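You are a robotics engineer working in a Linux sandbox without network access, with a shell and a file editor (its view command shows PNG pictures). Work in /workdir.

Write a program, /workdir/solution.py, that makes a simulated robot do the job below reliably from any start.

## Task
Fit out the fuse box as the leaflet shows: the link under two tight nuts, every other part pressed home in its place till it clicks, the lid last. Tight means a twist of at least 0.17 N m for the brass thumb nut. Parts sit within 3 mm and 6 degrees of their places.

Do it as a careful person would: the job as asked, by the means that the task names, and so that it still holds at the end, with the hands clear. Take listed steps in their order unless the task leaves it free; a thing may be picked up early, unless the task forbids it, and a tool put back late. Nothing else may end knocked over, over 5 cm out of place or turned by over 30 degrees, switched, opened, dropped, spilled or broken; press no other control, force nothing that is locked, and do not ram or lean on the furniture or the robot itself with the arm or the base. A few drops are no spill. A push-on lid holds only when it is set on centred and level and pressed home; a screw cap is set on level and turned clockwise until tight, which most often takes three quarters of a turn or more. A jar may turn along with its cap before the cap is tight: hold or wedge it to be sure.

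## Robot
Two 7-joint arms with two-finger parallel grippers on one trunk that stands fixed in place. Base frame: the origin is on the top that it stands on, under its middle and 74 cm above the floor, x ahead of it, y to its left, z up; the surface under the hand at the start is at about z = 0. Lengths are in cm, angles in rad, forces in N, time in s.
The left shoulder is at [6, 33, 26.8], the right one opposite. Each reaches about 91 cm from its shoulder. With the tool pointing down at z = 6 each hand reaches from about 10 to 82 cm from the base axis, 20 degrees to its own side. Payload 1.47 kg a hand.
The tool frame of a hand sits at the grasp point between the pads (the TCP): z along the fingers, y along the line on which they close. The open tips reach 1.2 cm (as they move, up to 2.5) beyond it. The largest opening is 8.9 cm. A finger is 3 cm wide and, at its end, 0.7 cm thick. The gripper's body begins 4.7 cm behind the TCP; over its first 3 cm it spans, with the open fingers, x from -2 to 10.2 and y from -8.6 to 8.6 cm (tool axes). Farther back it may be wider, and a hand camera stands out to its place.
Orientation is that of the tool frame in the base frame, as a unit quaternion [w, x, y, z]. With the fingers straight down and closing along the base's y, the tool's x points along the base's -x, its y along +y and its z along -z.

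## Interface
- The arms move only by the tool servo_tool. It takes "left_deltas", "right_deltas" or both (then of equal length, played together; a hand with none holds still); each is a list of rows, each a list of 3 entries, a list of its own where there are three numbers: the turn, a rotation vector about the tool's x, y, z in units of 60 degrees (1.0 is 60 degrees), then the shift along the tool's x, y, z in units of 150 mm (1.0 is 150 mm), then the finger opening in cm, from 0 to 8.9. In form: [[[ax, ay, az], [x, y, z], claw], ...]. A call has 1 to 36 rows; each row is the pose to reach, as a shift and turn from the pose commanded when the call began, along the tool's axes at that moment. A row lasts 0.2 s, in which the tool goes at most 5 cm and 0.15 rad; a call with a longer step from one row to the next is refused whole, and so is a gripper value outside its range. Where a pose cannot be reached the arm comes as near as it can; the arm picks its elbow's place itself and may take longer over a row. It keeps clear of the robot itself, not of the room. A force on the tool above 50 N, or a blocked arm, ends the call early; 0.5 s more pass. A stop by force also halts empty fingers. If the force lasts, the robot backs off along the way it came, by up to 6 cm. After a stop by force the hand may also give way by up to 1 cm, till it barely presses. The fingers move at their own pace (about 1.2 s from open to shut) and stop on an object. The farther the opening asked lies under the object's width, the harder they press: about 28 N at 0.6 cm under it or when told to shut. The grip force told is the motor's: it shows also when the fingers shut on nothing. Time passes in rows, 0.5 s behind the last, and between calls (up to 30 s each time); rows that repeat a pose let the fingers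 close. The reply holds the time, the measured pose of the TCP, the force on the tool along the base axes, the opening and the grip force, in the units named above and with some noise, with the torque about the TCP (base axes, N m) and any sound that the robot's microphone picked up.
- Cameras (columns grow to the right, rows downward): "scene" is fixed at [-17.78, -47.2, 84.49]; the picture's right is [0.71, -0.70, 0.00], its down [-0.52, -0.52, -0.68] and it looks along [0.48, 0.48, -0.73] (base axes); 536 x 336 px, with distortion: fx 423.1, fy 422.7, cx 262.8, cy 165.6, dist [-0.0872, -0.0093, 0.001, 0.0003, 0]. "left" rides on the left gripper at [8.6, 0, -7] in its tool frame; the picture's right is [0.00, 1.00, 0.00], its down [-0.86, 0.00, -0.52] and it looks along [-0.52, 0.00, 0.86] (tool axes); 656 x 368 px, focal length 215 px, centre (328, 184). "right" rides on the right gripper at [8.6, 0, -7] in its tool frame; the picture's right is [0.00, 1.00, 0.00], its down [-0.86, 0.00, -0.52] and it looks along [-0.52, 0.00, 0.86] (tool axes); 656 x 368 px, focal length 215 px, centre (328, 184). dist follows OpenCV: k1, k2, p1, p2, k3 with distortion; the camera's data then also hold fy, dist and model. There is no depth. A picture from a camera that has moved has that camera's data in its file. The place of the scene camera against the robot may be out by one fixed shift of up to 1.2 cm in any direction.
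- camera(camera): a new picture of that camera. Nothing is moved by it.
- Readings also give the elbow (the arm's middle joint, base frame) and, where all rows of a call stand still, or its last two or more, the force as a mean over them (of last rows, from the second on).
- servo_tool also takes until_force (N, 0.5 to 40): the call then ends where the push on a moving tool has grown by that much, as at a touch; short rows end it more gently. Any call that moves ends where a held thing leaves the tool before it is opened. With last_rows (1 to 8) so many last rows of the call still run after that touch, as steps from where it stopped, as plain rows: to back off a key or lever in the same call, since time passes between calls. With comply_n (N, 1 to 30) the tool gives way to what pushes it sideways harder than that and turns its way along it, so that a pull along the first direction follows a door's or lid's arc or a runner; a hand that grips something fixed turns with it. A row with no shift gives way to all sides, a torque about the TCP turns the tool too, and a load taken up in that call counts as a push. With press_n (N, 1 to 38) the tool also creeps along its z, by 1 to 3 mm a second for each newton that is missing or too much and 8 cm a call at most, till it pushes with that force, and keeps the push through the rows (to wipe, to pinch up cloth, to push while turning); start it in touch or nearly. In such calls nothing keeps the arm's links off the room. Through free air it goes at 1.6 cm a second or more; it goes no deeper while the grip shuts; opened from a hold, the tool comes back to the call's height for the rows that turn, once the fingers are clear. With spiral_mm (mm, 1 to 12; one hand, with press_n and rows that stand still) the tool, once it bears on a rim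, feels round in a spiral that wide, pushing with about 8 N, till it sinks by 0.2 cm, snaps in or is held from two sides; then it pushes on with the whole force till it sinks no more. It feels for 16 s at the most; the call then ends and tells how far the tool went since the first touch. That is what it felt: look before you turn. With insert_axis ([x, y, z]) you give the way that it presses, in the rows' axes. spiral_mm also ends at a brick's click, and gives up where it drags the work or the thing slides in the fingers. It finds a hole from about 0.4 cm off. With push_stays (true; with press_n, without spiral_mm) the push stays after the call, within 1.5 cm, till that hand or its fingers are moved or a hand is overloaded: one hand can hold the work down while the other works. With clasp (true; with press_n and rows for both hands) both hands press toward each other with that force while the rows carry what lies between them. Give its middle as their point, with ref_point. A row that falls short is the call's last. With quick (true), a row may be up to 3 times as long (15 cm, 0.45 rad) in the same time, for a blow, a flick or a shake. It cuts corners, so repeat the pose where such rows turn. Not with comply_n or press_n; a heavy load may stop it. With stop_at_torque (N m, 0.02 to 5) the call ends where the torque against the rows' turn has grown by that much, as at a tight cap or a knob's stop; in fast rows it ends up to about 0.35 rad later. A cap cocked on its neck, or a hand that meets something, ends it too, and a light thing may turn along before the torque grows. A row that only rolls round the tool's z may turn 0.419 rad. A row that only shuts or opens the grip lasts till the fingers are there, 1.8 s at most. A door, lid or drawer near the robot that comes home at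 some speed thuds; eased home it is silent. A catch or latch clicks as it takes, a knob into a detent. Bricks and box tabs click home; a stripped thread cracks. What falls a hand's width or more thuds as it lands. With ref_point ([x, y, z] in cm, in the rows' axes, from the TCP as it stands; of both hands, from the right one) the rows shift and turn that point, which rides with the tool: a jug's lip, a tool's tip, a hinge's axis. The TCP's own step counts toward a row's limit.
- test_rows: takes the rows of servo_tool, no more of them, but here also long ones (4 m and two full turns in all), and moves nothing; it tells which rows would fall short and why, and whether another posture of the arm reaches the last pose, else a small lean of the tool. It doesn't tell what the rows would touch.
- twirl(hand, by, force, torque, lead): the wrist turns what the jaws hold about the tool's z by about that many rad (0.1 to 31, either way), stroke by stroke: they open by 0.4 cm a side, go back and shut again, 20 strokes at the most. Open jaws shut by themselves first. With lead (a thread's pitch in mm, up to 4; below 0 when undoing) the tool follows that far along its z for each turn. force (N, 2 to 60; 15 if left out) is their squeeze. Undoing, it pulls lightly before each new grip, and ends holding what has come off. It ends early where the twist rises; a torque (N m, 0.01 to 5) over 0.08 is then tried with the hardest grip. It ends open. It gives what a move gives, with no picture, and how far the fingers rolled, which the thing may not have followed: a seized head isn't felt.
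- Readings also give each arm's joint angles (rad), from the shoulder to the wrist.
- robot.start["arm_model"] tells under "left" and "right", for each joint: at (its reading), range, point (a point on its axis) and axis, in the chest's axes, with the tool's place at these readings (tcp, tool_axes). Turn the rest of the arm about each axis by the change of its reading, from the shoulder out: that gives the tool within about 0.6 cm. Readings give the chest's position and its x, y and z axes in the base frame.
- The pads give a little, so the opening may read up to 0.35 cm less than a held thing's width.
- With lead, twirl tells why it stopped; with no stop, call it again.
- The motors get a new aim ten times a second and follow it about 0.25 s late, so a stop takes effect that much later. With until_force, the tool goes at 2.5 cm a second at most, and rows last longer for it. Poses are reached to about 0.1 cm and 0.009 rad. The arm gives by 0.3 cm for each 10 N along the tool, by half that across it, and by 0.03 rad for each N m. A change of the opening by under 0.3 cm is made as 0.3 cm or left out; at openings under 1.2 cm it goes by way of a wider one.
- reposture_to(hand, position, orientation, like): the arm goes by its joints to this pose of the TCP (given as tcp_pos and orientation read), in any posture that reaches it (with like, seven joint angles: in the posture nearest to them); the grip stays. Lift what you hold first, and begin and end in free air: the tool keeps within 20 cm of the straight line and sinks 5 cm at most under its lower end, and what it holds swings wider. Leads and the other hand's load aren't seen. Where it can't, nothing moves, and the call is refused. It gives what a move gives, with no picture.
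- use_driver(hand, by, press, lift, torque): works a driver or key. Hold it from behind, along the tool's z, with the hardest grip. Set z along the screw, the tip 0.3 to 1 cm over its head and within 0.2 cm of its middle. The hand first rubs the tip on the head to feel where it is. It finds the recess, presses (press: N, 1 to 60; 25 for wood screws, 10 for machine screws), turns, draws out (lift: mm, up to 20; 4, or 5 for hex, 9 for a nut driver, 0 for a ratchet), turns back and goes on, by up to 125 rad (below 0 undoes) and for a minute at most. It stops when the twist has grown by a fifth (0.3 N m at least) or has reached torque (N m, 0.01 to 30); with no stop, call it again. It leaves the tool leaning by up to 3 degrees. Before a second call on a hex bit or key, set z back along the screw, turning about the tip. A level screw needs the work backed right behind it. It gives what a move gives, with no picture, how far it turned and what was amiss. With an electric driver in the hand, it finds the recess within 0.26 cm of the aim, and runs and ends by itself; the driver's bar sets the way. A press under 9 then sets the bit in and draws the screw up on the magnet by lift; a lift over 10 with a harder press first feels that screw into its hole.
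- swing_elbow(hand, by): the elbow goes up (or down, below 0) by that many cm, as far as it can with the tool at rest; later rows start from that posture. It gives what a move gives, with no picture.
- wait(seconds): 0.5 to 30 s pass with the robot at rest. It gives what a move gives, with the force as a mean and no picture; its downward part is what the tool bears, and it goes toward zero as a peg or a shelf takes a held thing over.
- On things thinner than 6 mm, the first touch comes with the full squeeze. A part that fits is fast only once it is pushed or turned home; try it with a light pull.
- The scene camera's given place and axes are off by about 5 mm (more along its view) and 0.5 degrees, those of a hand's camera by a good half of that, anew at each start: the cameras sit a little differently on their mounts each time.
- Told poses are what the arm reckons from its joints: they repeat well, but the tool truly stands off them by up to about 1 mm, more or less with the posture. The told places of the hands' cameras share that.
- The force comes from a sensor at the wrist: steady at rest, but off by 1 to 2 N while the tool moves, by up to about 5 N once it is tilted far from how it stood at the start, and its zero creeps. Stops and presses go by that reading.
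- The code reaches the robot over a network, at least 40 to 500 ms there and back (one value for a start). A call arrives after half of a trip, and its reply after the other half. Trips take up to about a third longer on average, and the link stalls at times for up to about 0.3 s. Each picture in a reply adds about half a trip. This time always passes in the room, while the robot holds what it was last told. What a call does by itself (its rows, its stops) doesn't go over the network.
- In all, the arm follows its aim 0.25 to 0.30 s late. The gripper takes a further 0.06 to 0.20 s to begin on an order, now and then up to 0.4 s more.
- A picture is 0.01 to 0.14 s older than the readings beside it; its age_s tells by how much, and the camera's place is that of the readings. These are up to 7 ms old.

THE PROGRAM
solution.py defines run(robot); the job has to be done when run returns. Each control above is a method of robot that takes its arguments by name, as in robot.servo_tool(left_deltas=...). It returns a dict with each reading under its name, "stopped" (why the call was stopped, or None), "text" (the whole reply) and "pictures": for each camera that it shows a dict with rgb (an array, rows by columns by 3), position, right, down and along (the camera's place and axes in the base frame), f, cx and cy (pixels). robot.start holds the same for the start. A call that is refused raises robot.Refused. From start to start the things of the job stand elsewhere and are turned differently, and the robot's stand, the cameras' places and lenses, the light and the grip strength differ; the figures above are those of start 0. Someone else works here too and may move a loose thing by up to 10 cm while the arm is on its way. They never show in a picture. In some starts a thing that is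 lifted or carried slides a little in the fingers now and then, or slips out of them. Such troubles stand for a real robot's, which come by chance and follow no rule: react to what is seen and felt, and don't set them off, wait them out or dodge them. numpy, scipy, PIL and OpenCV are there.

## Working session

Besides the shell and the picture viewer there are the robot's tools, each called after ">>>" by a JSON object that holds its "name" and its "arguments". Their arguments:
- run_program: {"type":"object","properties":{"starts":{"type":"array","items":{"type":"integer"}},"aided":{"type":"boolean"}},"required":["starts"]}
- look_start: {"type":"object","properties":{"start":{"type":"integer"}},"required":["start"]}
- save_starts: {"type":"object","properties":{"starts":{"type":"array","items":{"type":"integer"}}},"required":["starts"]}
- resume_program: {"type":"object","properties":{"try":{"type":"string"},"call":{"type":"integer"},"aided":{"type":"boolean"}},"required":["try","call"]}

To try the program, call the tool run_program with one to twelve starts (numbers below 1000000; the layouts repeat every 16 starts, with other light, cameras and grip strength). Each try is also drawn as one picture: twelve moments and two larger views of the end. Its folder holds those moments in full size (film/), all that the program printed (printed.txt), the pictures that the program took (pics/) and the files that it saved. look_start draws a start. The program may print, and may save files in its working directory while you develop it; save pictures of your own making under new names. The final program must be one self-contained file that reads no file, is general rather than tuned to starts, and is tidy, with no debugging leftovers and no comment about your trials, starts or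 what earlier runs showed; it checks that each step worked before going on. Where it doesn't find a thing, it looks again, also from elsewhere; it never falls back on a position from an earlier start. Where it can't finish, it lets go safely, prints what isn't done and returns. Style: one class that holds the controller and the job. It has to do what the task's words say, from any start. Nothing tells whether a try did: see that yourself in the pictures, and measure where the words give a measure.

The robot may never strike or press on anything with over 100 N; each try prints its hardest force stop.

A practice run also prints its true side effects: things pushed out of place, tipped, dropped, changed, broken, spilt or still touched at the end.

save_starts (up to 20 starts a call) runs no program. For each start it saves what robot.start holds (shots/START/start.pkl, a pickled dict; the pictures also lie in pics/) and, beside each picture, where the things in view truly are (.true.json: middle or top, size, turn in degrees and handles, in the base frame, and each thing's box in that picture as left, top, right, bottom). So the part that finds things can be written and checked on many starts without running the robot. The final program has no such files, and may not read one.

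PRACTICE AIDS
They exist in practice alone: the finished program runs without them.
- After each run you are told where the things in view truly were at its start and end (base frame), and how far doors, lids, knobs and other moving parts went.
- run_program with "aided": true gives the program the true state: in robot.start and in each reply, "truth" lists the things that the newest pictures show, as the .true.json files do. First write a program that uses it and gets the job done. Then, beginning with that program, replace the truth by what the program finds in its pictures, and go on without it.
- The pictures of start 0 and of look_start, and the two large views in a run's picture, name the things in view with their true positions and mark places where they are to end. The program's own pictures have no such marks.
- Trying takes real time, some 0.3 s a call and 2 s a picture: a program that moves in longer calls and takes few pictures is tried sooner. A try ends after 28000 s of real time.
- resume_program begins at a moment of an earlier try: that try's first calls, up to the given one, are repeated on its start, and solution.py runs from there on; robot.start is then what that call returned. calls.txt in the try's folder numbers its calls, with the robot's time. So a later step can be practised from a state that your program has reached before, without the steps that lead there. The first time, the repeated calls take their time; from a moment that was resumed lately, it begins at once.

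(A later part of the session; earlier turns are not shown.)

```bash
cd /workdir && cat src/a_geom.py src/b_models.py
```

```text
"""Fit out the fuse box with two arms.

Loose parts lie on their sides. One hand picks a part up by its edges and hands it to the
other, which takes it by its top and presses it into its socket. Everything is found by fitting
solid models to pictures of the hand cameras, which are calibrated on the box at the start.

Lengths are in cm. A pose is a 4 x 4 matrix. A part's own frame has its origin in the middle of
its top, z toward its pins and x along its socket's slots.
"""
import functools
import itertools
from types import SimpleNamespace

import cv2
import numpy as np
from scipy.optimize import least_squares
from scipy.spatial.transform import Rotation

HANDS = ("left", "right")
SIDE = {"left": 1.0, "right": -1.0}
OTHER = {"left": "right", "right": "left"}
X, Y, Z = np.eye(3)
WIDE = 8.9


# ---------------------------------------------------------------------------------- poses

def pose(rotation=None, position=None):
    result = np.eye(4)
    if rotation is not None:
        result[:3, :3] = rotation
    if position is not None:
        result[:3, 3] = position
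    return result


def shift(x=0.0, y=0.0, z=0.0):
    return pose(position=(x, y, z))


def turn(axis, degrees):
    return pose(cv2.Rodrigues(np.asarray(axis, float) * np.radians(degrees))[0])


def nudge(change):
    """The pose made of a shift and a rotation vector."""
    return pose(cv2.Rodrigues(np.array(change[3:6], float))[0], change[:3])


def inverse(frame):
    return pose(frame[:3, :3].T, -frame[:3, :3].T @ frame[:3, 3])


def place(frame, points):
    return np.asarray(points, float) @ frame[:3, :3].T + frame[:3, 3]


def unit(vector):
    vector = np.asarray(vector, float)
    return vector / np.maximum(np.linalg.norm(vector, axis=-1, keepdims=True), 1e-9)


def axes(z_axis, x_hint, position=None):
    """The pose with this z whose x is as near to the hint as it can be."""
    z_axis = unit(z_axis)
    y_axis = unit(np.cross(z_axis, x_hint))
    return pose(np.column_stack([np.cross(y_axis, z_axis), y_axis, z_axis]), position)


def rotation_vector(frame):
    return Rotation.from_matrix(frame[:3, :3]).as_rotvec()


def gap(first, second):
    """Distance and angle (degrees) between two poses."""
    cosine = (np.trace(first[:3, :3].T @ second[:3, :3]) - 1) / 2
    return np.linalg.norm(first[:3, 3] - second[:3, 3]), np.degrees(np.arccos(np.clip(cosine, -1, 1)))


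DOWN = turn(Y, 180)
CAMERA = shift(8.6, 0, -7) @ axes((-0.518, 0, 0.855), Y)


def upright(position, yaw=0.0, pitch=0.0):
    """A tool pose with the fingers down; pitch swings them forward, away from the camera."""
    return shift(*position) @ turn(Z, yaw) @ turn(Y, -pitch) @ DOWN


def looking_at(target, distance, yaw, slant):
    """The tool pose whose camera sees the target from that far, slanted from straight above."""
    tool = upright(target, yaw, slant - 31.2)
    return shift(*(-tool[:3, :3] @ (CAMERA[:3, 3] + distance * CAMERA[:3, 2]))) @ tool


# --------------------------------------------------------------------------------- solids

def prism(outline, z_range, material=None, smooth=False):
    """A convex solid along z over a counterclockwise outline."""
    outline = np.asarray(outline, float)
    sides = np.roll(outline, -1, axis=0) - outline
    normals = unit(np.column_stack([sides[:, 1], -sides[:, 0], np.zeros(len(sides))]))
    offsets = np.r_[(normals[:, :2] * outline).sum(1), -z_range[0], z_range[1]]
    corners = np.vstack([np.column_stack([outline, np.full(len(outline), z)]) for z in z_range])
    return SimpleNamespace(normals=np.vstack([normals, -Z, Z]), offsets=offsets, corners=corners,
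                           material=material, smooth=smooth)


def block(x_range, y_range, z_range, material=None):
    (x0, x1), (y0, y1) = sorted(x_range), sorted(y_range)
    return prism([(x0, y0), (x1, y0), (x1, y1), (x0, y1)], sorted(z_range), material)


def slab(width, depth, z_range, material=None, x=0.0, y=0.0):
    return block((x - width / 2, x + width / 2), (y - depth / 2, y + depth / 2), z_range, material)


def rod(radius, z_range, material=None, x=0.0, y=0.0, sides=16):
    angles = np.arange(sides) * 2 * np.pi / sides
    outline = np.column_stack([x + radius * np.cos(angles), y + radius * np.sin(angles)])
    return prism(outline, z_range, material, smooth=True)


def moved(solids, frame):
    result = []
    for solid in solids:
        normals = solid.normals @ frame[:3, :3].T
        result.append(SimpleNamespace(
            normals=normals, offsets=solid.offsets + normals @ frame[:3, 3],
            corners=place(frame, solid.corners), material=solid.material, smooth=solid.smooth))
    return result


def clearance(points, solids):
    """For each point, a lower bound of its distance to the solids (below 0 inside one)."""
    result = np.full(len(points), 99.0)
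    for solid in solids:
        result = np.minimum(result, (points @ solid.normals.T - solid.offsets).max(1))
    return result


def hidden(points, eye, solids):
    """Whether an opaque solid lies between the eye and each point."""
    rays = points - eye
    limit = 1 - 0.03 / np.linalg.norm(rays, axis=1)
    result = np.zeros(len(points), bool)
    for solid in (solid for solid in solids if solid.material != "clear"):
        rate = rays @ solid.normals.T
        rate[np.abs(rate) < 1e-9] = 1e-9
        cut = (solid.offsets - solid.normals @ eye) / rate
        enter = np.where(rate < 0, cut, 0).max(1)
        leave = np.where(rate > 0, cut, np.inf).min(1)
        result |= (enter < leave) & (enter < limit)
    return result


def spaced(start, end, step):
    """The middles of equal pieces of a line, and the length of one piece."""
    length = np.linalg.norm(end - start)
    count = max(1, round(length / step))
    return start + (end - start) * ((np.arange(count) + 0.5) / count)[:, None], length / count


def face_samples(solid, step):
    """Rows of point, normal and area that cover a prism."""
    count = len(solid.corners) // 2
    low, high = solid.corners[:count], solid.corners[count:]
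    rows = []
    for i in range(count):
        line, width = spaced(low[i], low[(i + 1) % count], step)
        rises, height = spaced(np.zeros(3), high[i] - low[i], step)
        rows += [[*(p + rise), *solid.normals[i], width * height] for p in line for rise in rises]
    least, size = low.min(0), np.ptp(low, axis=0)
    line, width = spaced(least, least + X * size[0], step)
    across, depth = spaced(np.zeros(3), Y * size[1], step)
    for point in (p + offset for p in line for offset in across):
        if (solid.normals[:count] @ point < solid.offsets[:count]).all():
            rows.append([*point, *-Z, width * depth])
            rows.append([*(point + high[0] - low[0]), *Z, width * depth])
    return np.array(rows)


def edge_samples(solid, step):
    """Rows of point, direction, both faces' normals, length and sharpness along a prism's edges."""
    count = len(solid.corners) // 2
    low, high = solid.corners[:count], solid.corners[count:]
    rows = []
    for i in range(count):
        j = (i + 1) % count
        for start, end, other, sharp in ((low[i], low[j], -Z, True), (high[i], high[j], Z, True),
                                         (low[j], high[j], solid.normals[j], not solid.smooth)):
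            line, length = spaced(start, end, step)
            rows += [[*p, *unit(end - start), *solid.normals[i], *other, length, sharp] for p in line]
    return np.array(rows)


def shape(solids, step=0.4, **properties):
    """A model of a thing: its solids, with samples of their outer faces and edges."""
    faces, edges, materials = [], [], []
    for solid in solids:
        others = [other for other in solids if other is not solid]
        rows = face_samples(solid, step)
        faces.append(rows[clearance(rows[:, :3], others) > 0.01])
        rows = edge_samples(solid, step)
        alike = [other for other in others if other.material == solid.material]
        edges.append(rows[(clearance(rows[:, :3], alike) > 0.02) & (clearance(rows[:, :3], others) > -0.005)])
        materials += [solid.material] * len(faces[-1])
    corners = np.vstack([solid.corners for solid in solids])
    low, high = corners.min(0), corners.max(0)
    return SimpleNamespace(solids=solids, faces=np.vstack(faces), edges=np.vstack(edges), materials=materials,
                           corners=corners, middle=(low + high) / 2, size=high - low,
                           hull=block(*zip(low, high)), **properties)


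# ------------------------------------------------------------------------------ the robot

def tip_reach(opening):
    """How far the fingertips reach beyond the TCP; they swing on links."""
    return np.sqrt(5.5 ** 2 - (opening / 2 - 0.9) ** 2) - 3.0


def finger_solids(opening):
    inner, tip = opening / 2, tip_reach(opening)
    pieces = ((1.5, 0.0, 0.7, 0.0, 5.2), (0.65, 0.7, 1.3, 0.9, 4.2), (1.5, 0.4, 1.9, 3.9, 6.0),
              (1.0, 1.2, 3.5, 5.0, 8.0))
    return [block((-half, half), (side * (inner + y0), side * (inner + y1)), (tip - z0, tip - z1), "black")
            for side in (-1, 1) for half, y0, y1, z0, z1 in pieces]


def hand_solids(opening):
    return finger_solids(opening) + [slab(4.0, 7.0, (-7.7, -4.7)), slab(7.0, 11.0, (-15.0, -7.7)),
                                     slab(3.6, 3.6, (-10.2, -6.2), x=9.3)]


@functools.cache
def hand_spheres(opening):
    """Rows of centre and radius that cover a hand, finely at the fingertips."""
    inner, tip = opening / 2, tip_reach(opening)
    rows = []
    for side in (-1, 1):
        rows += [(x, side * (inner + y), tip - z, 0.0) for x in np.linspace(-1.5, 1.5, 7) for y in (0, 0.35, 0.7)
                 for z in (0, 0.45, 0.9, 1.5, 2.2, 3.0)]
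        rows += [(x, side * (inner + 1.3), tip - z, 0.0) for x in (-0.65, 0, 0.65) for z in (0.9, 1.5, 2.2, 3.0)]
        rows += [(x, side * (inner + 1.1), tip - 4.6, 0.8) for x in (-0.8, 0.8)]
        rows += [(0, side * (inner + 2.6), tip - 6.1, 1.1), (0, side * (inner / 2 + 5), -6.8, 1.8),
                 (0, side * 1.5, -6.7, 2.1), (0, side * 2.0, -10.5, 3.9), (0, side * 5.0, -16.5, 2.0)]
    rows += [(9.2, 0, -8.0, 2.4), (6.5, 0, -10.8, 1.3), (-5.2, 0, -10.5, 2.4),
             (0, 0, -15, 4.3), (0, 0, -20, 4.5), (0, 0, -25, 5.0)]
    return np.array(rows)


def arm_chain(model, chest):
    """An arm's joints in the base frame."""
    low, high = np.array(model["range"]).T
    joint_axes = unit(model["axis"])
    return SimpleNamespace(
        at=np.array(model["at"]), low=low + 0.08, high=high - 0.08, axes=joint_axes,
        points=np.array(model["point"]) + chest, cross=np.cross(np.eye(3), joint_axes[:, None]),
        tool=axes(model["tool_axes"][2], model["tool_axes"][0], np.array(model["tcp"]) + chest))


def forward(chain, angles):
    """The tool's pose, and each joint's point and axis."""
    change = (angles - chain.at)[:, None, None]
    turns = np.eye(3) + np.sin(change) * chain.cross + (1 - np.cos(change)) * chain.cross @ chain.cross
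    rotation, position = np.eye(3), np.zeros(3)
    points, joint_axes = np.empty((7, 3)), np.empty((7, 3))
    for i in range(7):
        points[i], joint_axes[i] = rotation @ chain.points[i] + position, rotation @ chain.axes[i]
        rotation = rotation @ turns[i]
        position = points[i] - rotation @ chain.points[i]
    return pose(rotation, position) @ chain.tool, points, joint_axes


def converge(chain, target, angles, low, high):
    """Damped least squares toward the target with the elbow kept up; the angles and what is left."""
    for _ in range(40):
        tool, points, joint_axes = forward(chain, angles)
        error = np.r_[(target[:3, 3] - tool[:3, 3]) / 30, rotation_vector(target @ inverse(tool))]
        jacobian = np.vstack([np.cross(joint_axes, tool[:3, 3] - points).T / 30, joint_axes.T])
        free = np.ones(7)
        for _ in range(2):
            active = jacobian * free
            solver = active.T @ np.linalg.inv(active @ active.T + 3e-4 * np.eye(6))
            wish = -0.5 * angles * (np.arange(7) == 2) * free
            step = solver @ (error - active @ wish) + wish
            free = free * ~(((angles >= high) & (step > 0)) | ((angles <= low) & (step < 0)))
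        angles = np.clip(angles + step * min(1.0, 0.5 / max(np.abs(step).max(), 1e-9)), low, high)
        if np.abs(step).max() < 3e-3:
            break
    return angles, np.linalg.norm(error)


def posture(chain, side, target):
    """Joint angles with the elbow up that reach the target, or None."""
    wrist = place(target, (0, 0, -22)) - chain.points[0]
    angles = np.array([-side * np.arctan2(wrist[1], wrist[0]), 0.0, 0.0, 1.9, 0.0, 1.2, 0.0])
    roll = forward(chain, angles)[0][:3, :3].T @ target[:3, 0]
    angles[6] = side * -np.arctan2(roll[1], roll[0])
    endless = np.r_[np.zeros(6), 9.0]
    angles, _ = converge(chain, target, angles, chain.low - endless, chain.high + endless)
    angles[6] = (angles[6] + np.pi) % (2 * np.pi) - np.pi
    margin = np.r_[np.zeros(6), 0.1]
    angles, error = converge(chain, target, angles, chain.low + margin, chain.high - margin)
    return angles if error < 4e-3 else None


def arm_spheres(chain, angles):
    """Spheres over the upper arm, and spheres over the forearm and wrist."""
    _, points, _ = forward(chain, angles)
    upper = [(*(points[1] + share * (points[3] - points[1])), 7.5) for share in (0, 0.33, 0.66, 1)]
    fore = [(*(points[3] + share * (points[4] - points[3])), 7.0) for share in (0.25, 0.5, 0.75, 1)]
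    return np.array(upper), np.array(fore)


def sphere_gap(first, second):
    distances = np.linalg.norm(first[:, None, :3] - second[None, :, :3], axis=2)
    return (distances - first[:, None, 3] - second[None, :, 3]).min()


def carried(frame, spheres):
    return np.column_stack([place(frame, spheres[:, :3]), spheres[:, 3]])


def room_left(spheres, solids):
    """The least distance of the spheres from the solids."""
    return (clearance(spheres[:, :3], solids) - spheres[:, 3]).min()


ROBOT_SOLIDS = [rod(5.2, (0, 11)), slab(14.0, 5.0, (7, 12), x=-1.5), slab(14.0, 5.0, (10, 80), x=-5.0)] + [
    solid for y in (-33, 33)
    for solid in (rod(6.6, (0, 1.5), x=6, y=y), rod(5.0, (0, 18), x=6, y=y), slab(8, 6, (0, 6), x=-1, y=y))]


# ------------------------------------------------------------------- the box and its parts

FLOOR = 3.53
FUSE_SOCKETS = [(x, 8.8 - 2.4 * i) for x in (0.3, -4.5) for i in range(6)]
RELAY_SOCKETS = [(4.7, 8.0 - 4.0 * i) for i in range(5)]
STUDS = [(0.5, -7.45), (-4.5, -7.45)]
SLOTS = np.array([(x, y, FLOOR, 1.3) for x, y in FUSE_SOCKETS]
                 + [(x, y + side, FLOOR, 1.1) for x, y in RELAY_SOCKETS for side in (-0.8, 0.8)])
BOX_SOLIDS = [slab(18.0, 24.9, (0, 0.8), "plate"), slab(14.8, 21.1, (0, 2.45), "black"),
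              slab(13.8, 20.0, (0, 3.5), "black"), block((-6.3, 6.5), (-4.1, 9.8), (0, 4.1), "black"),
              block((2.9, 6.5), (-9.8, 9.8), (0, 4.1), "black")] + [
    solid for x, y in STUDS for solid in (rod(0.85, (0, 4.45), "black", x, y), rod(0.3, (0, 6.15), "gold", x, y))]
WALL = block((39.5, 60), (-150, 150), (0, 150))

# Hue (degrees), saturation and brightness against the lit table, each with its spread.
COLOURS = {
    "table": (240, 110, 0.02, 0.035, 0.85, 0.26),
    "white": (240, 110, 0.03, 0.035, 0.95, 0.32),
    "silver": (240, 110, 0.04, 0.05, 0.98, 0.42),
    "black": (240, 110, 0.08, 0.10, 0.25, 0.38),
    "grey": (218, 12, 0.11, 0.04, 0.50, 0.18),
    "clear": (227, 15, 0.055, 0.025, 0.95, 0.18),
    "cream": (48, 8, 0.12, 0.05, 0.92, 0.26),
    "plate": (24, 8, 0.28, 0.12, 0.39, 0.30),
    "gold": (45, 3, 0.50, 0.13, 0.88, 0.42),
    "copper": (21, 3, 0.45, 0.08, 0.85, 0.32),
    "brown": (20, 4, 0.45, 0.13, 0.48, 0.28),
    "purple": (266, 6, 0.49, 0.10, 0.70, 0.28),
    "red": (2, 3, 0.71, 0.12, 0.68, 0.30),
    "orange": (25, 3, 0.80, 0.11, 0.85, 0.22),
    "yellow": (48, 3, 0.82, 0.10, 0.92, 0.20),
    "green": (139, 6, 0.58, 0.11, 0.58, 0.22),
    "blue": (221, 5, 0.70, 0.11, 0.76, 0.22),
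}


def part(solids, marks, grip, depth, rolls=(0,), step=0.4):
    """A part whose first solid is its body; set in, it is held along the axis grip, that deep from its top."""
    return shape(solids, step, marks=marks, grip=grip, depth=depth, rolls=rolls, round=solids[0].smooth)


def blades(start, material):
    return [slab(0.8, 0.1, (start, start + 1.24), material, x=x) for x in (-0.8, 0.8)]


def pins(start):
    return [slab(0.64, 0.1, (start, start + 1.12), "gold", x, y) for x in (-0.65, 0.65) for y in (-0.8, 0.8)]


SHAPES = {
    **{f"{colour} fuse": part([slab(2.84, 0.86, (0, 2.14), colour)] + blades(2.14, "silver"), (colour,), Y, 0.9)
       for colour in ("red", "orange", "yellow", "green", "blue")},
    **{f"{colour} relay": part([slab(2.75, 2.75, (0, 2.55), colour)] + pins(2.55), (colour, "gold"), X, 1.1, (0, 90))
       for colour in ("brown", "white", "black", "purple")},
    "flasher": part([rod(1.4, (0, 2.45), "silver"), rod(1.42, (2.45, 2.85), "black")] + pins(2.85),
                    ("silver", "gold"), X, 1.2, (0, 45, 90, 135)),
    "puller": part([slab(1.5, 0.8, (0, 2.13), "white"), slab(2.85, 0.9, (2.13, 2.83), "white")] + blades(2.83, "white"),
                   ("white",), Y, 1.3),
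    "link": part([slab(2.1, 1.7, (0, 1.38), "red"), slab(4.0, 1.35, (1.38, 1.58), "copper")]
                 + [rod(0.96, (1.37, 1.59), "copper", x) for x in (-2.5, 2.5)]
                 + [rod(0.35, (1.35, 1.61), None, x) for x in (-2.5, 2.5)], ("copper",), Y, 1.2),
    "nut": part([rod(1.1, (0, 1.44), "gold"), rod(0.3, (-0.02, 1.46))], ("gold",), Y, 0.9, step=0.3),
    "lid": part([slab(1.44, 5.9, (0, 1.7), "grey"), slab(14.25, 20.6, (1.7, 6.6), "clear")], ("grey",), X, 1.45, step=0.6),
}
PALE = ("white relay", "flasher", "puller")


def step(kind, x, y, base):
    """A part's place: its kind, and its pose in the box's frame when its body rests at that height."""
    model = SHAPES[kind]
    length = model.size[2] if kind in ("link", "nut", "lid") else max(
        solid.corners[:, 2].max() for solid in model.solids if np.ptp(solid.corners[:, 1]) > 0.5)
    return SimpleNamespace(kind=kind, seat=shift(x, y, base + length) @ DOWN)


def row(kinds, sockets):
    return [step(kind, *socket, 3.62) for kind, socket in zip(kinds, sockets) if kind]


# The leaflet's steps in their order; each row of sockets runs from left to right.
LEAFLET_STEPS = [
    [step("link", -2.0, -7.45, 4.45)],
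    [step("nut", *stud, 4.65) for stud in STUDS],
    row(("brown relay", "white relay", "flasher", "black relay", "purple relay"), RELAY_SOCKETS),
    row(("red fuse", "yellow fuse", "green fuse", "blue fuse", "orange fuse", "puller"), FUSE_SOCKETS[:6]),
    row(("green fuse", "orange fuse", None, "yellow fuse", "red fuse", "blue fuse"), FUSE_SOCKETS[6:]),
    [step("lid", 0.0, 0.0, 2.45)],
]


def rack_shape(width, depth, slots, length):
    return shape([slab(width, depth, (0, 1.65), "cream")]
                 + [slab(length, 0.3, (-0.01, 1.0), None, x, y) for x, y in slots], 0.7)


# What stands about the box: each shape with its usual pose in the box's frame.
RACKS = [(rack_shape(10.0, 16.8, itertools.product((-2.5, 2.5), np.arange(-7, 7.1, 2.8)), 2.6),
          shift(-4.1, -27.0, 1.65) @ DOWN),
         (rack_shape(4.4, 23.0, [(0, 4.6 * i + side) for i in range(-2, 3) for side in (-0.8, 0.8)], 2.2),
          shift(8.9, -28.5, 1.65) @ DOWN)]
LEAFLET = (shape([slab(18.0, 42.2, (0, 0.05), "white", x=-9.5), slab(6.9, 9.6, (-0.02, 0.04), "black", -5.0, -13.4)], 1.0),
           shift(18.6, 0, 0) @ turn(Y, -59.5) @ DOWN)
LEAFLET_STAND = block((-32, 0), (-21.4, 21.4), (-0.1, 14))
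```

```bash
cd /workdir && cat src/c_views.py src/d_fit.py
```

```text
# -------------------------------------------------------------------------------- pictures

def project(view, points):
    """Pixel columns and rows of points; points behind the camera fall far outside."""
    local = (np.asarray(points, float) - view.frame[:3, 3]) @ view.frame[:3, :3]
    depth = local[..., 2:]
    return np.where(depth > 0.5, local[..., :2] / np.maximum(depth, 0.5) * view.focal + view.centre, -999.0)


def on_level(view, pixels, height):
    """Where the rays of pixels meet a level plane."""
    flat = (np.asarray(pixels, float) - view.centre) / view.focal
    rays = np.concatenate([flat, np.ones_like(flat[..., :1])], -1) @ view.frame[:3, :3].T
    eye = view.frame[:3, 3]
    return eye + rays * ((height - eye[2]) / np.minimum(rays[..., 2:], -1e-3))


def lookup(image, pixels):
    """The image at a grid of pixels, interpolated; 0 outside."""
    return cv2.remap(image, pixels.astype(np.float32), None, cv2.INTER_LINEAR)


def paint(canvas, view, solids, value, grow=0):
    for solid in solids:
        local = place(inverse(view.frame), solid.corners)
        if local[:, 2].max() < 1:
            continue
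        front, back = local[local[:, 2] >= 1], local[local[:, 2] < 1]
        share = (front[:, None, 2:] - 1) / (front[:, None, 2:] - back[None, :, 2:])
        local = np.vstack([front, (front[:, None] + share * (back[None] - front[:, None])).reshape(-1, 3)])
        pixels = local[:, :2] / local[:, 2:] * view.focal + view.centre
        hull = cv2.convexHull(np.round(pixels * 4).astype(np.int32))
        cv2.fillConvexPoly(canvas, hull, value, shift=2)
        if grow:
            cv2.polylines(canvas, [hull], True, value, 2 * grow, shift=2)


def make_view(picture, hand, tool, opening):
    """A picture with its told place; the mask `open` leaves out the hand that carries the camera."""
    told = axes(picture["along"], picture["right"], picture["position"])
    view = SimpleNamespace(rgb=picture["rgb"], hand=hand, tool=tool, opening=opening, told=told, frame=told,
                           focal=picture["f"], centre=np.array([picture["cx"], picture["cy"]]) - 0.5, maps={})
    view.open = np.ones(view.rgb.shape[:2], np.float32)
    paint(view.open, view, moved(hand_solids(opening)[:-1], tool), 0.0, grow=9)
    return view


def table_colour(views):
    """The colour of the bare, lit table as these pictures show it."""
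    colours = []
    for view in views:
        rows, columns = np.nonzero(view.open[::6, ::6])
        spots = on_level(view, np.column_stack([columns, rows]) * 6, 0.0)
        near = (np.abs(spots[:, 0] - 30) < 20) & (np.abs(spots[:, 1]) < 45)
        colours.append(cv2.blur(view.rgb, (3, 3))[::6, ::6][rows[near], columns[near]])
    colours = np.vstack(colours).astype(float)
    brightness = colours.sum(1)
    low, high = np.percentile(brightness, (50, 85))
    return np.median(colours[(brightness >= low) & (brightness <= high)], axis=0).astype(np.float32)


def level_grid(frame, half_x, half_y, step):
    """Points on the x-y plane of a frame, with x along the rows."""
    xs, ys = (np.arange(-round(half / step), round(half / step) + 1) * step for half in (half_x, half_y))
    grid = np.stack(np.broadcast_arrays(xs[:, None], ys[None, :], 0.0), -1)
    return place(frame, grid)


def mosaic(views, grid, feature):
    """The mean over the views of a feature image, at the points of a grid."""
    total, count = 0.0, 1e-3
    for view in views:
        pixels = project(view, grid)
        total = total + lookup(feature(view) * view.open, pixels)
        count = count + lookup(view.open, pixels)
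    return (total / count).astype(np.float32)


def slot_distance(points, half_length):
    """How far points lie outside the gold frame of a slot at the origin."""
    return np.maximum(np.abs(points[..., 0]) - half_length, np.abs(points[..., 1]) - 0.2)


def correlate(image, pattern, noise):
    """Normalised correlation that stays low where the image is flatter than the noise."""
    pattern = (pattern - pattern.mean()).astype(np.float32)
    flat = np.full_like(pattern, 1 / pattern.size)
    mean, square = (cv2.matchTemplate(power, flat, cv2.TM_CCORR) for power in (image, image ** 2))
    spread = np.sqrt(np.maximum(square - mean ** 2, 0) + noise ** 2)
    return cv2.matchTemplate(image, pattern, cv2.TM_CCORR) / (spread * pattern.std() * pattern.size)


def locate_box(views):
    """The rough pose of the box, from its gold slots on a dark ground; None if it isn't seen."""
    def dark(view):
        return (cv2.blur(view.tone[..., 2], (7, 7)) < 0.5).astype(np.float32)

    def gold(view):
        return np.clip(view.tone[..., :2].mean(2) - view.tone[..., 2], 0, 0.25) * dark(view)

    step = 0.2
    grid = level_grid(shift(38, 0, FLOOR), 32, 60, step)
    darkness, glint = (cv2.GaussianBlur(mosaic(views, grid, feature), (0, 0), 1.0) for feature in (dark, gold))
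    best = (0.85, None)
    for yaw in np.arange(-30, 30.1, 1.5):
        local = level_grid(turn(Z, -yaw), 12, 15, step)
        bars = np.min([slot_distance(local - slot[:3], slot[3]) for slot in SLOTS], axis=0)
        plate = (np.abs(local[..., 0]) < 8.2) & (np.abs(local[..., 1]) < 11.4)
        match = (correlate(glint, cv2.GaussianBlur((bars < 0.1).astype(np.float32), (0, 0), 1.5), 0.005)
                 + correlate(darkness, plate.astype(float), 0.1))
        row, column = np.unravel_index(match.argmax(), match.shape)
        if match.max() > best[0]:
            x, y, _ = grid[row + plate.shape[0] // 2, column + plate.shape[1] // 2]
            best = (match.max(), shift(x, y) @ turn(Z, yaw))
    return best[1]


def measure_slots(view, box, reach):
    """The slots that the view shows clearly within reach of their expected places, and their pixels."""
    step = 0.04
    image = np.sqrt(view.rgb[..., :2].astype(np.float32).sum(2))
    matches = []
    for slot in SLOTS:
        pattern = np.exp(-(slot_distance(level_grid(np.eye(4), 1.6, 0.52, step), slot[3]) / 0.12) ** 2)
        grid = level_grid(box @ shift(*slot[:3]), 1.6 + reach, 0.52 + reach, step)
        matches.append(correlate(lookup(image, project(view, grid)), pattern, 0.1))
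    offsets = level_grid(np.eye(4), reach, reach, step)
    common = offsets.reshape(-1, 3)[cv2.GaussianBlur(np.sum(np.maximum(matches, 0), axis=0), (0, 0), 2).argmax()]
    near = np.abs(offsets - common).max(2) < 0.35
    found, pixels = [], []
    for slot, match in zip(SLOTS, matches):
        peak = np.max(match * near)
        if peak > 0.55:
            weights = np.maximum(match - 0.9 * peak, 0) * near
            offset = np.tensordot(weights, offsets, 2) / weights.sum()
            found.append(slot[:3])
            pixels.append(project(view, place(box, slot[:3] + offset)))
    return np.reshape(found, (-1, 3)), np.reshape(pixels, (-1, 2))


def solve_mounts(views, sightings, box):
    """The box's pose, and for each hand its camera's error and the bias of its told place."""
    spread = np.r_[np.tile([0.3, 0.3, 0.5, 0.007, 0.007, 0.007, 0.06, 0.06, 0.06], 2), 2, 2, 0.05, 0.1,
                   np.tile([0.025, 0.025, 0.02, 0.0007, 0.0007, 0.0007], len(views))]

    def unpack(scaled):
        values = scaled * spread
        mounts = {hand: nudge(values[9 * i:9 * i + 6]) for i, hand in enumerate(HANDS)}
        biases = {hand: shift(*values[9 * i + 6:9 * i + 9]) for i, hand in enumerate(HANDS)}
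        return box @ nudge([*values[18:21], 0, 0, values[21]]), mounts, biases, values[22:].reshape(-1, 6)

    def misses(scaled):
        frame, mounts, biases, wobbles = unpack(scaled)
        rows = [scaled]
        for view, (slots, pixels), wobble in zip(views, sightings, wobbles):
            view.frame = biases[view.hand] @ view.told @ mounts[view.hand] @ nudge(wobble)
            rows.append((project(view, place(frame, slots)) - pixels).ravel() / 0.4)
        return np.concatenate(rows)

    solution = least_squares(misses, np.zeros(len(spread)), loss="soft_l1", max_nfev=25).x
    miss = np.median(np.abs(misses(solution)[len(spread):])) * 0.4
    return (*unpack(solution)[:3], miss)


# ------------------------------------------------------------------ fitting models to pictures

LEVELS = 48
EDGE_WAYS = 6
EDGE_WEIGHT = 5.0
DOUBT = 0.05


def first(row):
    return row[0]


def colour_table():
    """For each material, how likely it is at each colour bin."""
    level = ((np.arange(LEVELS, dtype=np.float32) + 0.5) / LEVELS) ** 2 * 2.2
    tones = np.stack(np.meshgrid(level, level, level, indexing="ij"), -1).reshape(-1, 1, 3)
    hue, saturation, value = cv2.cvtColor(tones, cv2.COLOR_RGB2HSV).reshape(-1, 3).T
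    density = {}
    for name, (h, dh, s, ds, v, dv) in COLOURS.items():
        hue_spread = np.minimum(np.hypot(dh, 1.2 / (saturation * np.sqrt(value) + 1e-3)), 110)
        misses = (((hue - h + 180) % 360 - 180) / hue_spread) ** 2 + ((saturation - s) / ds) ** 2 + (np.log(value / v) / dv) ** 2
        density[name] = (1 + misses / 8) ** -5.5 / (hue_spread * ds * dv)
    total = sum(density.values()) + 0.004
    density["any"] = np.max(list(density.values()), axis=0) + 0.002
    return {name: (row / total).astype(np.float32) for name, row in density.items()}


LIKELIHOOD = colour_table()


def likely(view, material):
    """For each pixel, how likely it shows that material."""
    if "bins" not in view.maps:
        smooth = cv2.GaussianBlur(view.tone, (0, 0), 0.6)
        steps = np.minimum(np.sqrt(smooth / 2.2) * LEVELS, LEVELS - 1).astype(np.int32)
        view.maps["bins"] = steps @ np.array([LEVELS ** 2, LEVELS, 1], np.int32)
    return LIKELIHOOD[material][view.maps["bins"]]


def edge_maps(view):
    """How much of a sharp edge each pixel shows, for each direction across the edge."""
    if "edges" not in view.maps:
        image = cv2.GaussianBlur(np.sqrt(view.tone + 0.02), (0, 0), 0.7)
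        across, down = (cv2.Sobel(image, cv2.CV_32F, dx, 1 - dx, scale=1 / 8) for dx in (1, 0))
        maps = []
        for angle in np.arange(EDGE_WAYS) * np.pi / EDGE_WAYS:
            slope = np.sqrt(((across * float(np.cos(angle)) + down * float(np.sin(angle))) ** 2).mean(2))
            strength = np.log1p(slope / 0.012)
            maps.append((strength - cv2.GaussianBlur(strength, (0, 0), 3.0)) * view.open * 0.4)
        view.maps["edges"] = maps
    return view.maps["edges"]


def explained(view, known):
    """For each pixel, how likely it shows the table or the known solids."""
    total, covered = np.zeros_like(view.open), np.zeros_like(view.open)
    for material in {solid.material for solid in known}:
        mask = np.zeros_like(view.open)
        paint(mask, view, [solid for solid in known if solid.material == material], 1.0, grow=2)
        total += mask * (likely(view, material) if material else 1.0)
        covered = np.maximum(covered, mask)
    return np.minimum(total + (1 - cv2.erode(covered, np.ones((9, 9)))) * likely(view, "table"), 1)


def support(view, material, ground):
    """For each pixel, the log odds of the material against what is known to be there."""
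    return np.log((likely(view, material) + DOUBT) / (ground + DOUBT)) * view.open


class Fitter:
    """Scores poses of one shape by the colours and edges that some views show around a spot."""

    def __init__(self, model, views, known, spot, grounds=None):
        self.model, self.views = model, views
        self.names = names = sorted({name for name in model.materials if name})
        self.layers = np.array([names.index(name) + EDGE_WAYS if name else -1 for name in model.materials])
        grounds = grounds or [explained(view, known) for view in views]
        self.stacks = [np.vstack(edge_maps(view) + [support(view, name, ground) for name in names])
                       for view, ground in zip(views, grounds)]
        reach = np.linalg.norm(model.size) / 2 + 1.5
        sight_lines = [np.linspace(spot, view.frame[:3, 3], 16) for view in views]
        self.screens = [[solid for solid in known if clearance(line, [solid]).min() < reach] for line in sight_lines]
        self.rng = np.random.default_rng(0)

    def samples(self, frame):
        """For each view, the model's points that it sees, with their layers and weights."""
        model, result = self.model, []
        faces, edges = model.faces, model.edges
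        for view, screens in zip(self.views, self.screens):
            eye = place(inverse(frame), view.frame[:3, 3])
            face_weights = faces[:, 6] * (unit(eye - faces[:, :3]) * faces[:, 3:6]).sum(1) * (self.layers >= 0)
            rays = unit(eye - edges[:, :3])
            facing = ((rays * edges[:, 6:9]).sum(1) > 0) * 1 + ((rays * edges[:, 9:12]).sum(1) > 0)
            across = np.cross(rays, edges[:, 3:6]) @ frame[:3, :3].T @ view.frame[:3, :3]
            edge_weights = (EDGE_WEIGHT * edges[:, 12] * np.linalg.norm(across, axis=1)
                            * ((facing == 1) + 0.6 * (facing == 2) * edges[:, 13]))
            ways = np.round(np.arctan2(across[:, 1], across[:, 0]) / np.pi * EDGE_WAYS).astype(int) % EDGE_WAYS
            weights = np.r_[face_weights, edge_weights]
            keep = weights > 1e-3
            points, layers, weights = np.vstack([faces[:, :3], edges[:, :3]])[keep], np.r_[self.layers, ways][keep], weights[keep]
            world = place(frame, points)
            keep = ~hidden(points, eye, model.solids) & ~hidden(world, view.frame[:3, 3], screens)
            result.append((world[keep], layers[keep], weights[keep] * min(1.2, 17 / np.linalg.norm(eye))))
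        return result

    def scores(self, samples, motions):
        """The score of the samples after each of a stack of rigid motions."""
        total = np.zeros(len(motions))
        for view, stack, (points, layers, weights) in zip(self.views, self.stacks, samples):
            if len(points):
                height = len(view.open)
                frames = (inverse(view.frame) @ motions).astype(np.float32)
                local = frames[:, :3, :3] @ points.T.astype(np.float32) + frames[:, :3, 3:]
                scale = np.float32(view.focal) / np.maximum(local[:, 2], 0.5)
                columns, rows = (local[:, i] * scale + np.float32(view.centre[i]) for i in (0, 1))
                columns[(rows < 0) | (rows > height - 1)] = -9
                rows += (layers * height).astype(np.float32)
                total += cv2.remap(stack, columns, rows, cv2.INTER_LINEAR) @ weights
        return total

    def score(self, frame):
        return self.scores(self.samples(frame), np.eye(4)[None])[0]

    def merits(self, frame):
        """How well the views bear out a pose: the mean strength of its edges, and its share of right colours."""
        edges, length, agreed, area = 0.0, 0.0, 0.0, 0.0
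        for view, stack, (points, layers, weights) in zip(self.views, self.stacks, self.samples(frame)):
            if len(points):
                pixels = project(view, points)[None]
                weights = weights * lookup(view.open, pixels)[0]
                on_edge = layers < EDGE_WAYS
                edges += (weights * on_edge) @ lookup(stack, pixels + np.outer(layers, (0, len(view.open))))[0]
                length += weights @ on_edge
                area += weights @ ~on_edge
                for i, name in enumerate(self.names):
                    fits = np.minimum(3 * likely(view, name) / likely(view, "any"), 1)
                    agreed += (weights * (layers == EDGE_WAYS + i)) @ lookup(fits, pixels)[0]
        return edges / max(length, 30), agreed / max(area, 2)

    def motions(self, frame, changes):
        """Shifts and turns about the model's middle, as a stack of poses."""
        middle = place(frame, self.model.middle)
        result = np.tile(np.eye(4), (len(changes), 1, 1))
        result[:, :3, :3] = Rotation.from_rotvec(changes[:, 3:]).as_matrix()
        result[:, :3, 3] = middle - result[:, :3, :3] @ middle + changes[:, :3]
        return result

    def scan(self, frame, shifts):
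        """The best of some shifts of a pose, with its score."""
        motions = self.motions(frame, np.column_stack([shifts, np.zeros_like(shifts)]))
        scores = self.scores(self.samples(frame), motions)
        return scores.max(), motions[scores.argmax()] @ frame

    def refine(self, frame, freedom, rounds=2):
        """Climb to the best pose nearby; the rows of freedom are the steps (shift and turn) to explore."""
        freedom = np.array(freedom, float)
        for _ in range(rounds):
            samples = self.samples(frame)
            mean, spread = np.zeros(len(freedom)), np.eye(len(freedom))
            for _ in range(6):
                tries = self.rng.multivariate_normal(mean, spread, 16 * len(freedom), method="cholesky")
                scores = self.scores(samples, self.motions(frame, tries @ freedom))
                best = tries[np.argsort(-scores)[:len(tries) // 6]]
                spread = 0.7 * (best - mean).T @ (best - mean) / len(best) + 0.2 * spread
                mean = best.mean(0)
            frame = self.motions(frame, (mean @ freedom)[None])[0] @ frame
            freedom = freedom * 0.45
        return self.score(frame), frame

    def sweep(self, frame, reach, yaws, step=0.5):
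        """The best pose of a thing that stands on the table, within reach (along x and y) of a guess."""
        shifts = level_grid(np.eye(4), *reach, step).reshape(-1, 3)
        turns = self.motions(frame, np.outer(np.radians(yaws), np.eye(6)[5]))
        found = sorted((self.scan(motion @ frame, shifts) for motion in turns), key=first, reverse=True)
        freedom = np.diag([step, step, 0, 0, 0, 2 * step / self.model.size.max()])[[0, 1, 5]]
        return max((self.refine(frame, freedom, 3) for _, frame in found[:3]), key=first)

    def search(self, spot, reach=0.9, keep=5):
        """The best pose about a spot among all the ways in which the thing may rest."""
        line = np.arange(-reach, reach + 0.01, 0.3)
        shifts = np.array(list(itertools.product(line, line, (-0.5, 0, 0.5))))
        found = [self.scan(shift(*spot) @ rest @ shift(*-self.model.middle), shifts) for rest in rests(self.model)]
        found = [self.refine(frame, FREE, 2) for _, frame in sorted(found, key=first, reverse=True)[:keep]]
        return max((self.refine(frame, FREE, 3) for _, frame in sorted(found, key=first, reverse=True)[:2]), key=first)


def rests(model):
    """Turns of a thing that lies, stands, or stands on its head."""
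    lying = [turn(Z, yaw) @ turn(Y, 90) @ turn(Z, 90 + roll) for roll in model.rolls for yaw in range(0, 360, 20)]
    return lying + [turn(Z, yaw) @ way for way in (DOWN, np.eye(4)) for yaw in range(0, 180, 20)]


FREE = np.diag([0.25, 0.25, 0.25, 0.14, 0.14, 0.14])
ON_TABLE = FREE[[0, 1, 5]]


class Thing:
    """A part at a pose, with how well the pictures bore that out."""

    def __init__(self, kind, frame, merit=1.0):
        self.kind, self.shape, self.pose, self.merit = kind, SHAPES[kind], frame, merit
        self.middle = place(frame, self.shape.middle)


def sees(view, spot, solids):
    return lookup(view.open, project(view, spot)[None, None])[0, 0] > 0.5 and not hidden(spot[None], view.frame[:3, 3], solids)[0]


def nearest_views(views, spot, solids, count):
    """Indices of the views that show a spot best."""
    def cost(i):
        local = place(inverse(views[i].frame), spot)
        return np.linalg.norm(local) * (1 + np.abs(local[:2]).max() / max(local[2], 1) / 3)

    return sorted((i for i, view in enumerate(views) if sees(view, spot, solids)), key=cost)[:count]


def surface(grid, solids):
    """The grid, raised onto the low things that stand on the table."""
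    flat = grid.reshape(-1, 3).copy()
    for solid in solids:
        top = solid.corners[:, 2].max()
        if top < 5:
            inside = clearance(flat * (1, 1, 0) + (0, 0, top - 0.02), [solid]) < 0
            flat[inside, 2] = np.maximum(flat[inside, 2], top)
    return flat.reshape(grid.shape)


def peaks(image, count):
    """Indices of the strongest blobs of about a part's size."""
    image = cv2.GaussianBlur(image, (0, 0), 2.0) - cv2.GaussianBlur(image, (0, 0), 8.0)
    rows, columns = np.nonzero((image >= cv2.dilate(image, np.ones((9, 9)))) & (image > 0.03))
    return [(rows[i], columns[i]) for i in np.argsort(-image[rows, columns])[:count]]


def levelled(model, frame):
    """The nearest pose in which a thing rests flat on the table."""
    up = frame[2, :3]
    if model.round and abs(up[2]) < 0.7:
        face, depth = unit(up * (1, 1, 0)), model.size[0] / 2
    else:
        axis = np.abs(up).argmax()
        face, depth = np.eye(3)[axis] * np.sign(up[axis]), model.size[axis] / 2
    normal, middle = frame[:3, :3] @ face, place(frame, model.middle)
    righting = turn(unit(np.cross(normal, Z)), np.degrees(np.arccos(min(normal[2], 1))))
    return shift(middle[0], middle[1], depth) @ righting @ pose(frame[:3, :3]) @ shift(*-model.middle)


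def settle(fitter, frame):
    """The pose made level if the thing seems to rest flat on the table, else as it is."""
    model = fitter.model
    level = levelled(model, frame)
    distance, angle = gap(level @ shift(*model.middle), frame @ shift(*model.middle))
    if distance > 0.3 or angle > 11:
        return frame
    freedom = [*ON_TABLE, *([np.r_[0, 0, 0, level[:3, 2] * 0.2]] if model.round else [])]
    score, level = fitter.refine(level, np.array(freedom) * 0.5)
    return level if score > 0.88 * fitter.score(frame) else frame


def examine(kind, views, known, spot, grounds=None, reach=0.9):
    """The thing of that kind as the views show it about a spot."""
    fitter = Fitter(SHAPES[kind], views, known, spot, grounds)
    if kind == "lid":
        _, frame = fitter.sweep(shift(spot[0], spot[1], fitter.model.size[2]) @ DOWN, (2, 2), range(0, 180, 6))
    else:
        frame = settle(fitter, fitter.search(spot, reach)[1])
    return Thing(kind, frame, np.prod(fitter.merits(frame)))


def solids_of(things):
    return [solid for thing in things for solid in moved(thing.shape.solids, thing.pose)]


def detect(views, known, wanted, grid, mistakes):
    """The wanted things (a list of kinds) that the views show over a grid on the table."""
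    found, wanted = [], list(wanted)
    ground_grid = surface(grid, known) + 0.9 * Z
    for attempt in range(4):
        solids = known + solids_of(found)
        grounds = [explained(view, solids) for view in views]
        candidates = []
        for kind in sorted(set(wanted) - set(() if attempt else PALE)):
            spots = grid + 6 * Z if kind == "lid" else ground_grid
            clues = {id(view): sum(np.maximum(support(view, mark, ground), 0) for mark in SHAPES[kind].marks)
                     for view, ground in zip(views, grounds)}
            for index in peaks(mosaic(views, spots, lambda view: clues[id(view)]), wanted.count(kind) + attempt + 1):
                chosen = nearest_views(views, spots[index], known, 4)
                if len(chosen) > 1:
                    candidates.append(examine(kind, [views[i] for i in chosen], solids, spots[index],
                                              [grounds[i] for i in chosen], 1.5 if kind in PALE else 0.9))
        count = len(found)
        for thing in sorted(candidates, key=lambda thing: -thing.merit):
            if thing.kind in wanted and thing.merit > 0.1 and all(
                    np.linalg.norm(thing.middle - other.middle) > 1.6
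                    for other in found + [other for other in mistakes if other.kind == thing.kind]):
                found.append(thing)
                wanted.remove(thing.kind)
        if not wanted or attempt and len(found) == count:
            break
    return found


def locate_fixture(model, guess, views, known, reach):
    """The pose of a rack or the leaflet, which stand near their usual places."""
    spot = place(guess, model.middle)
    chosen = [views[i] for i in nearest_views(views, spot + Z, [], 4)]
    fitter = Fitter(model, chosen, known, spot)
    return fitter.sweep(guess, reach, range(-15, 16, 3), 0.7)[1]
```

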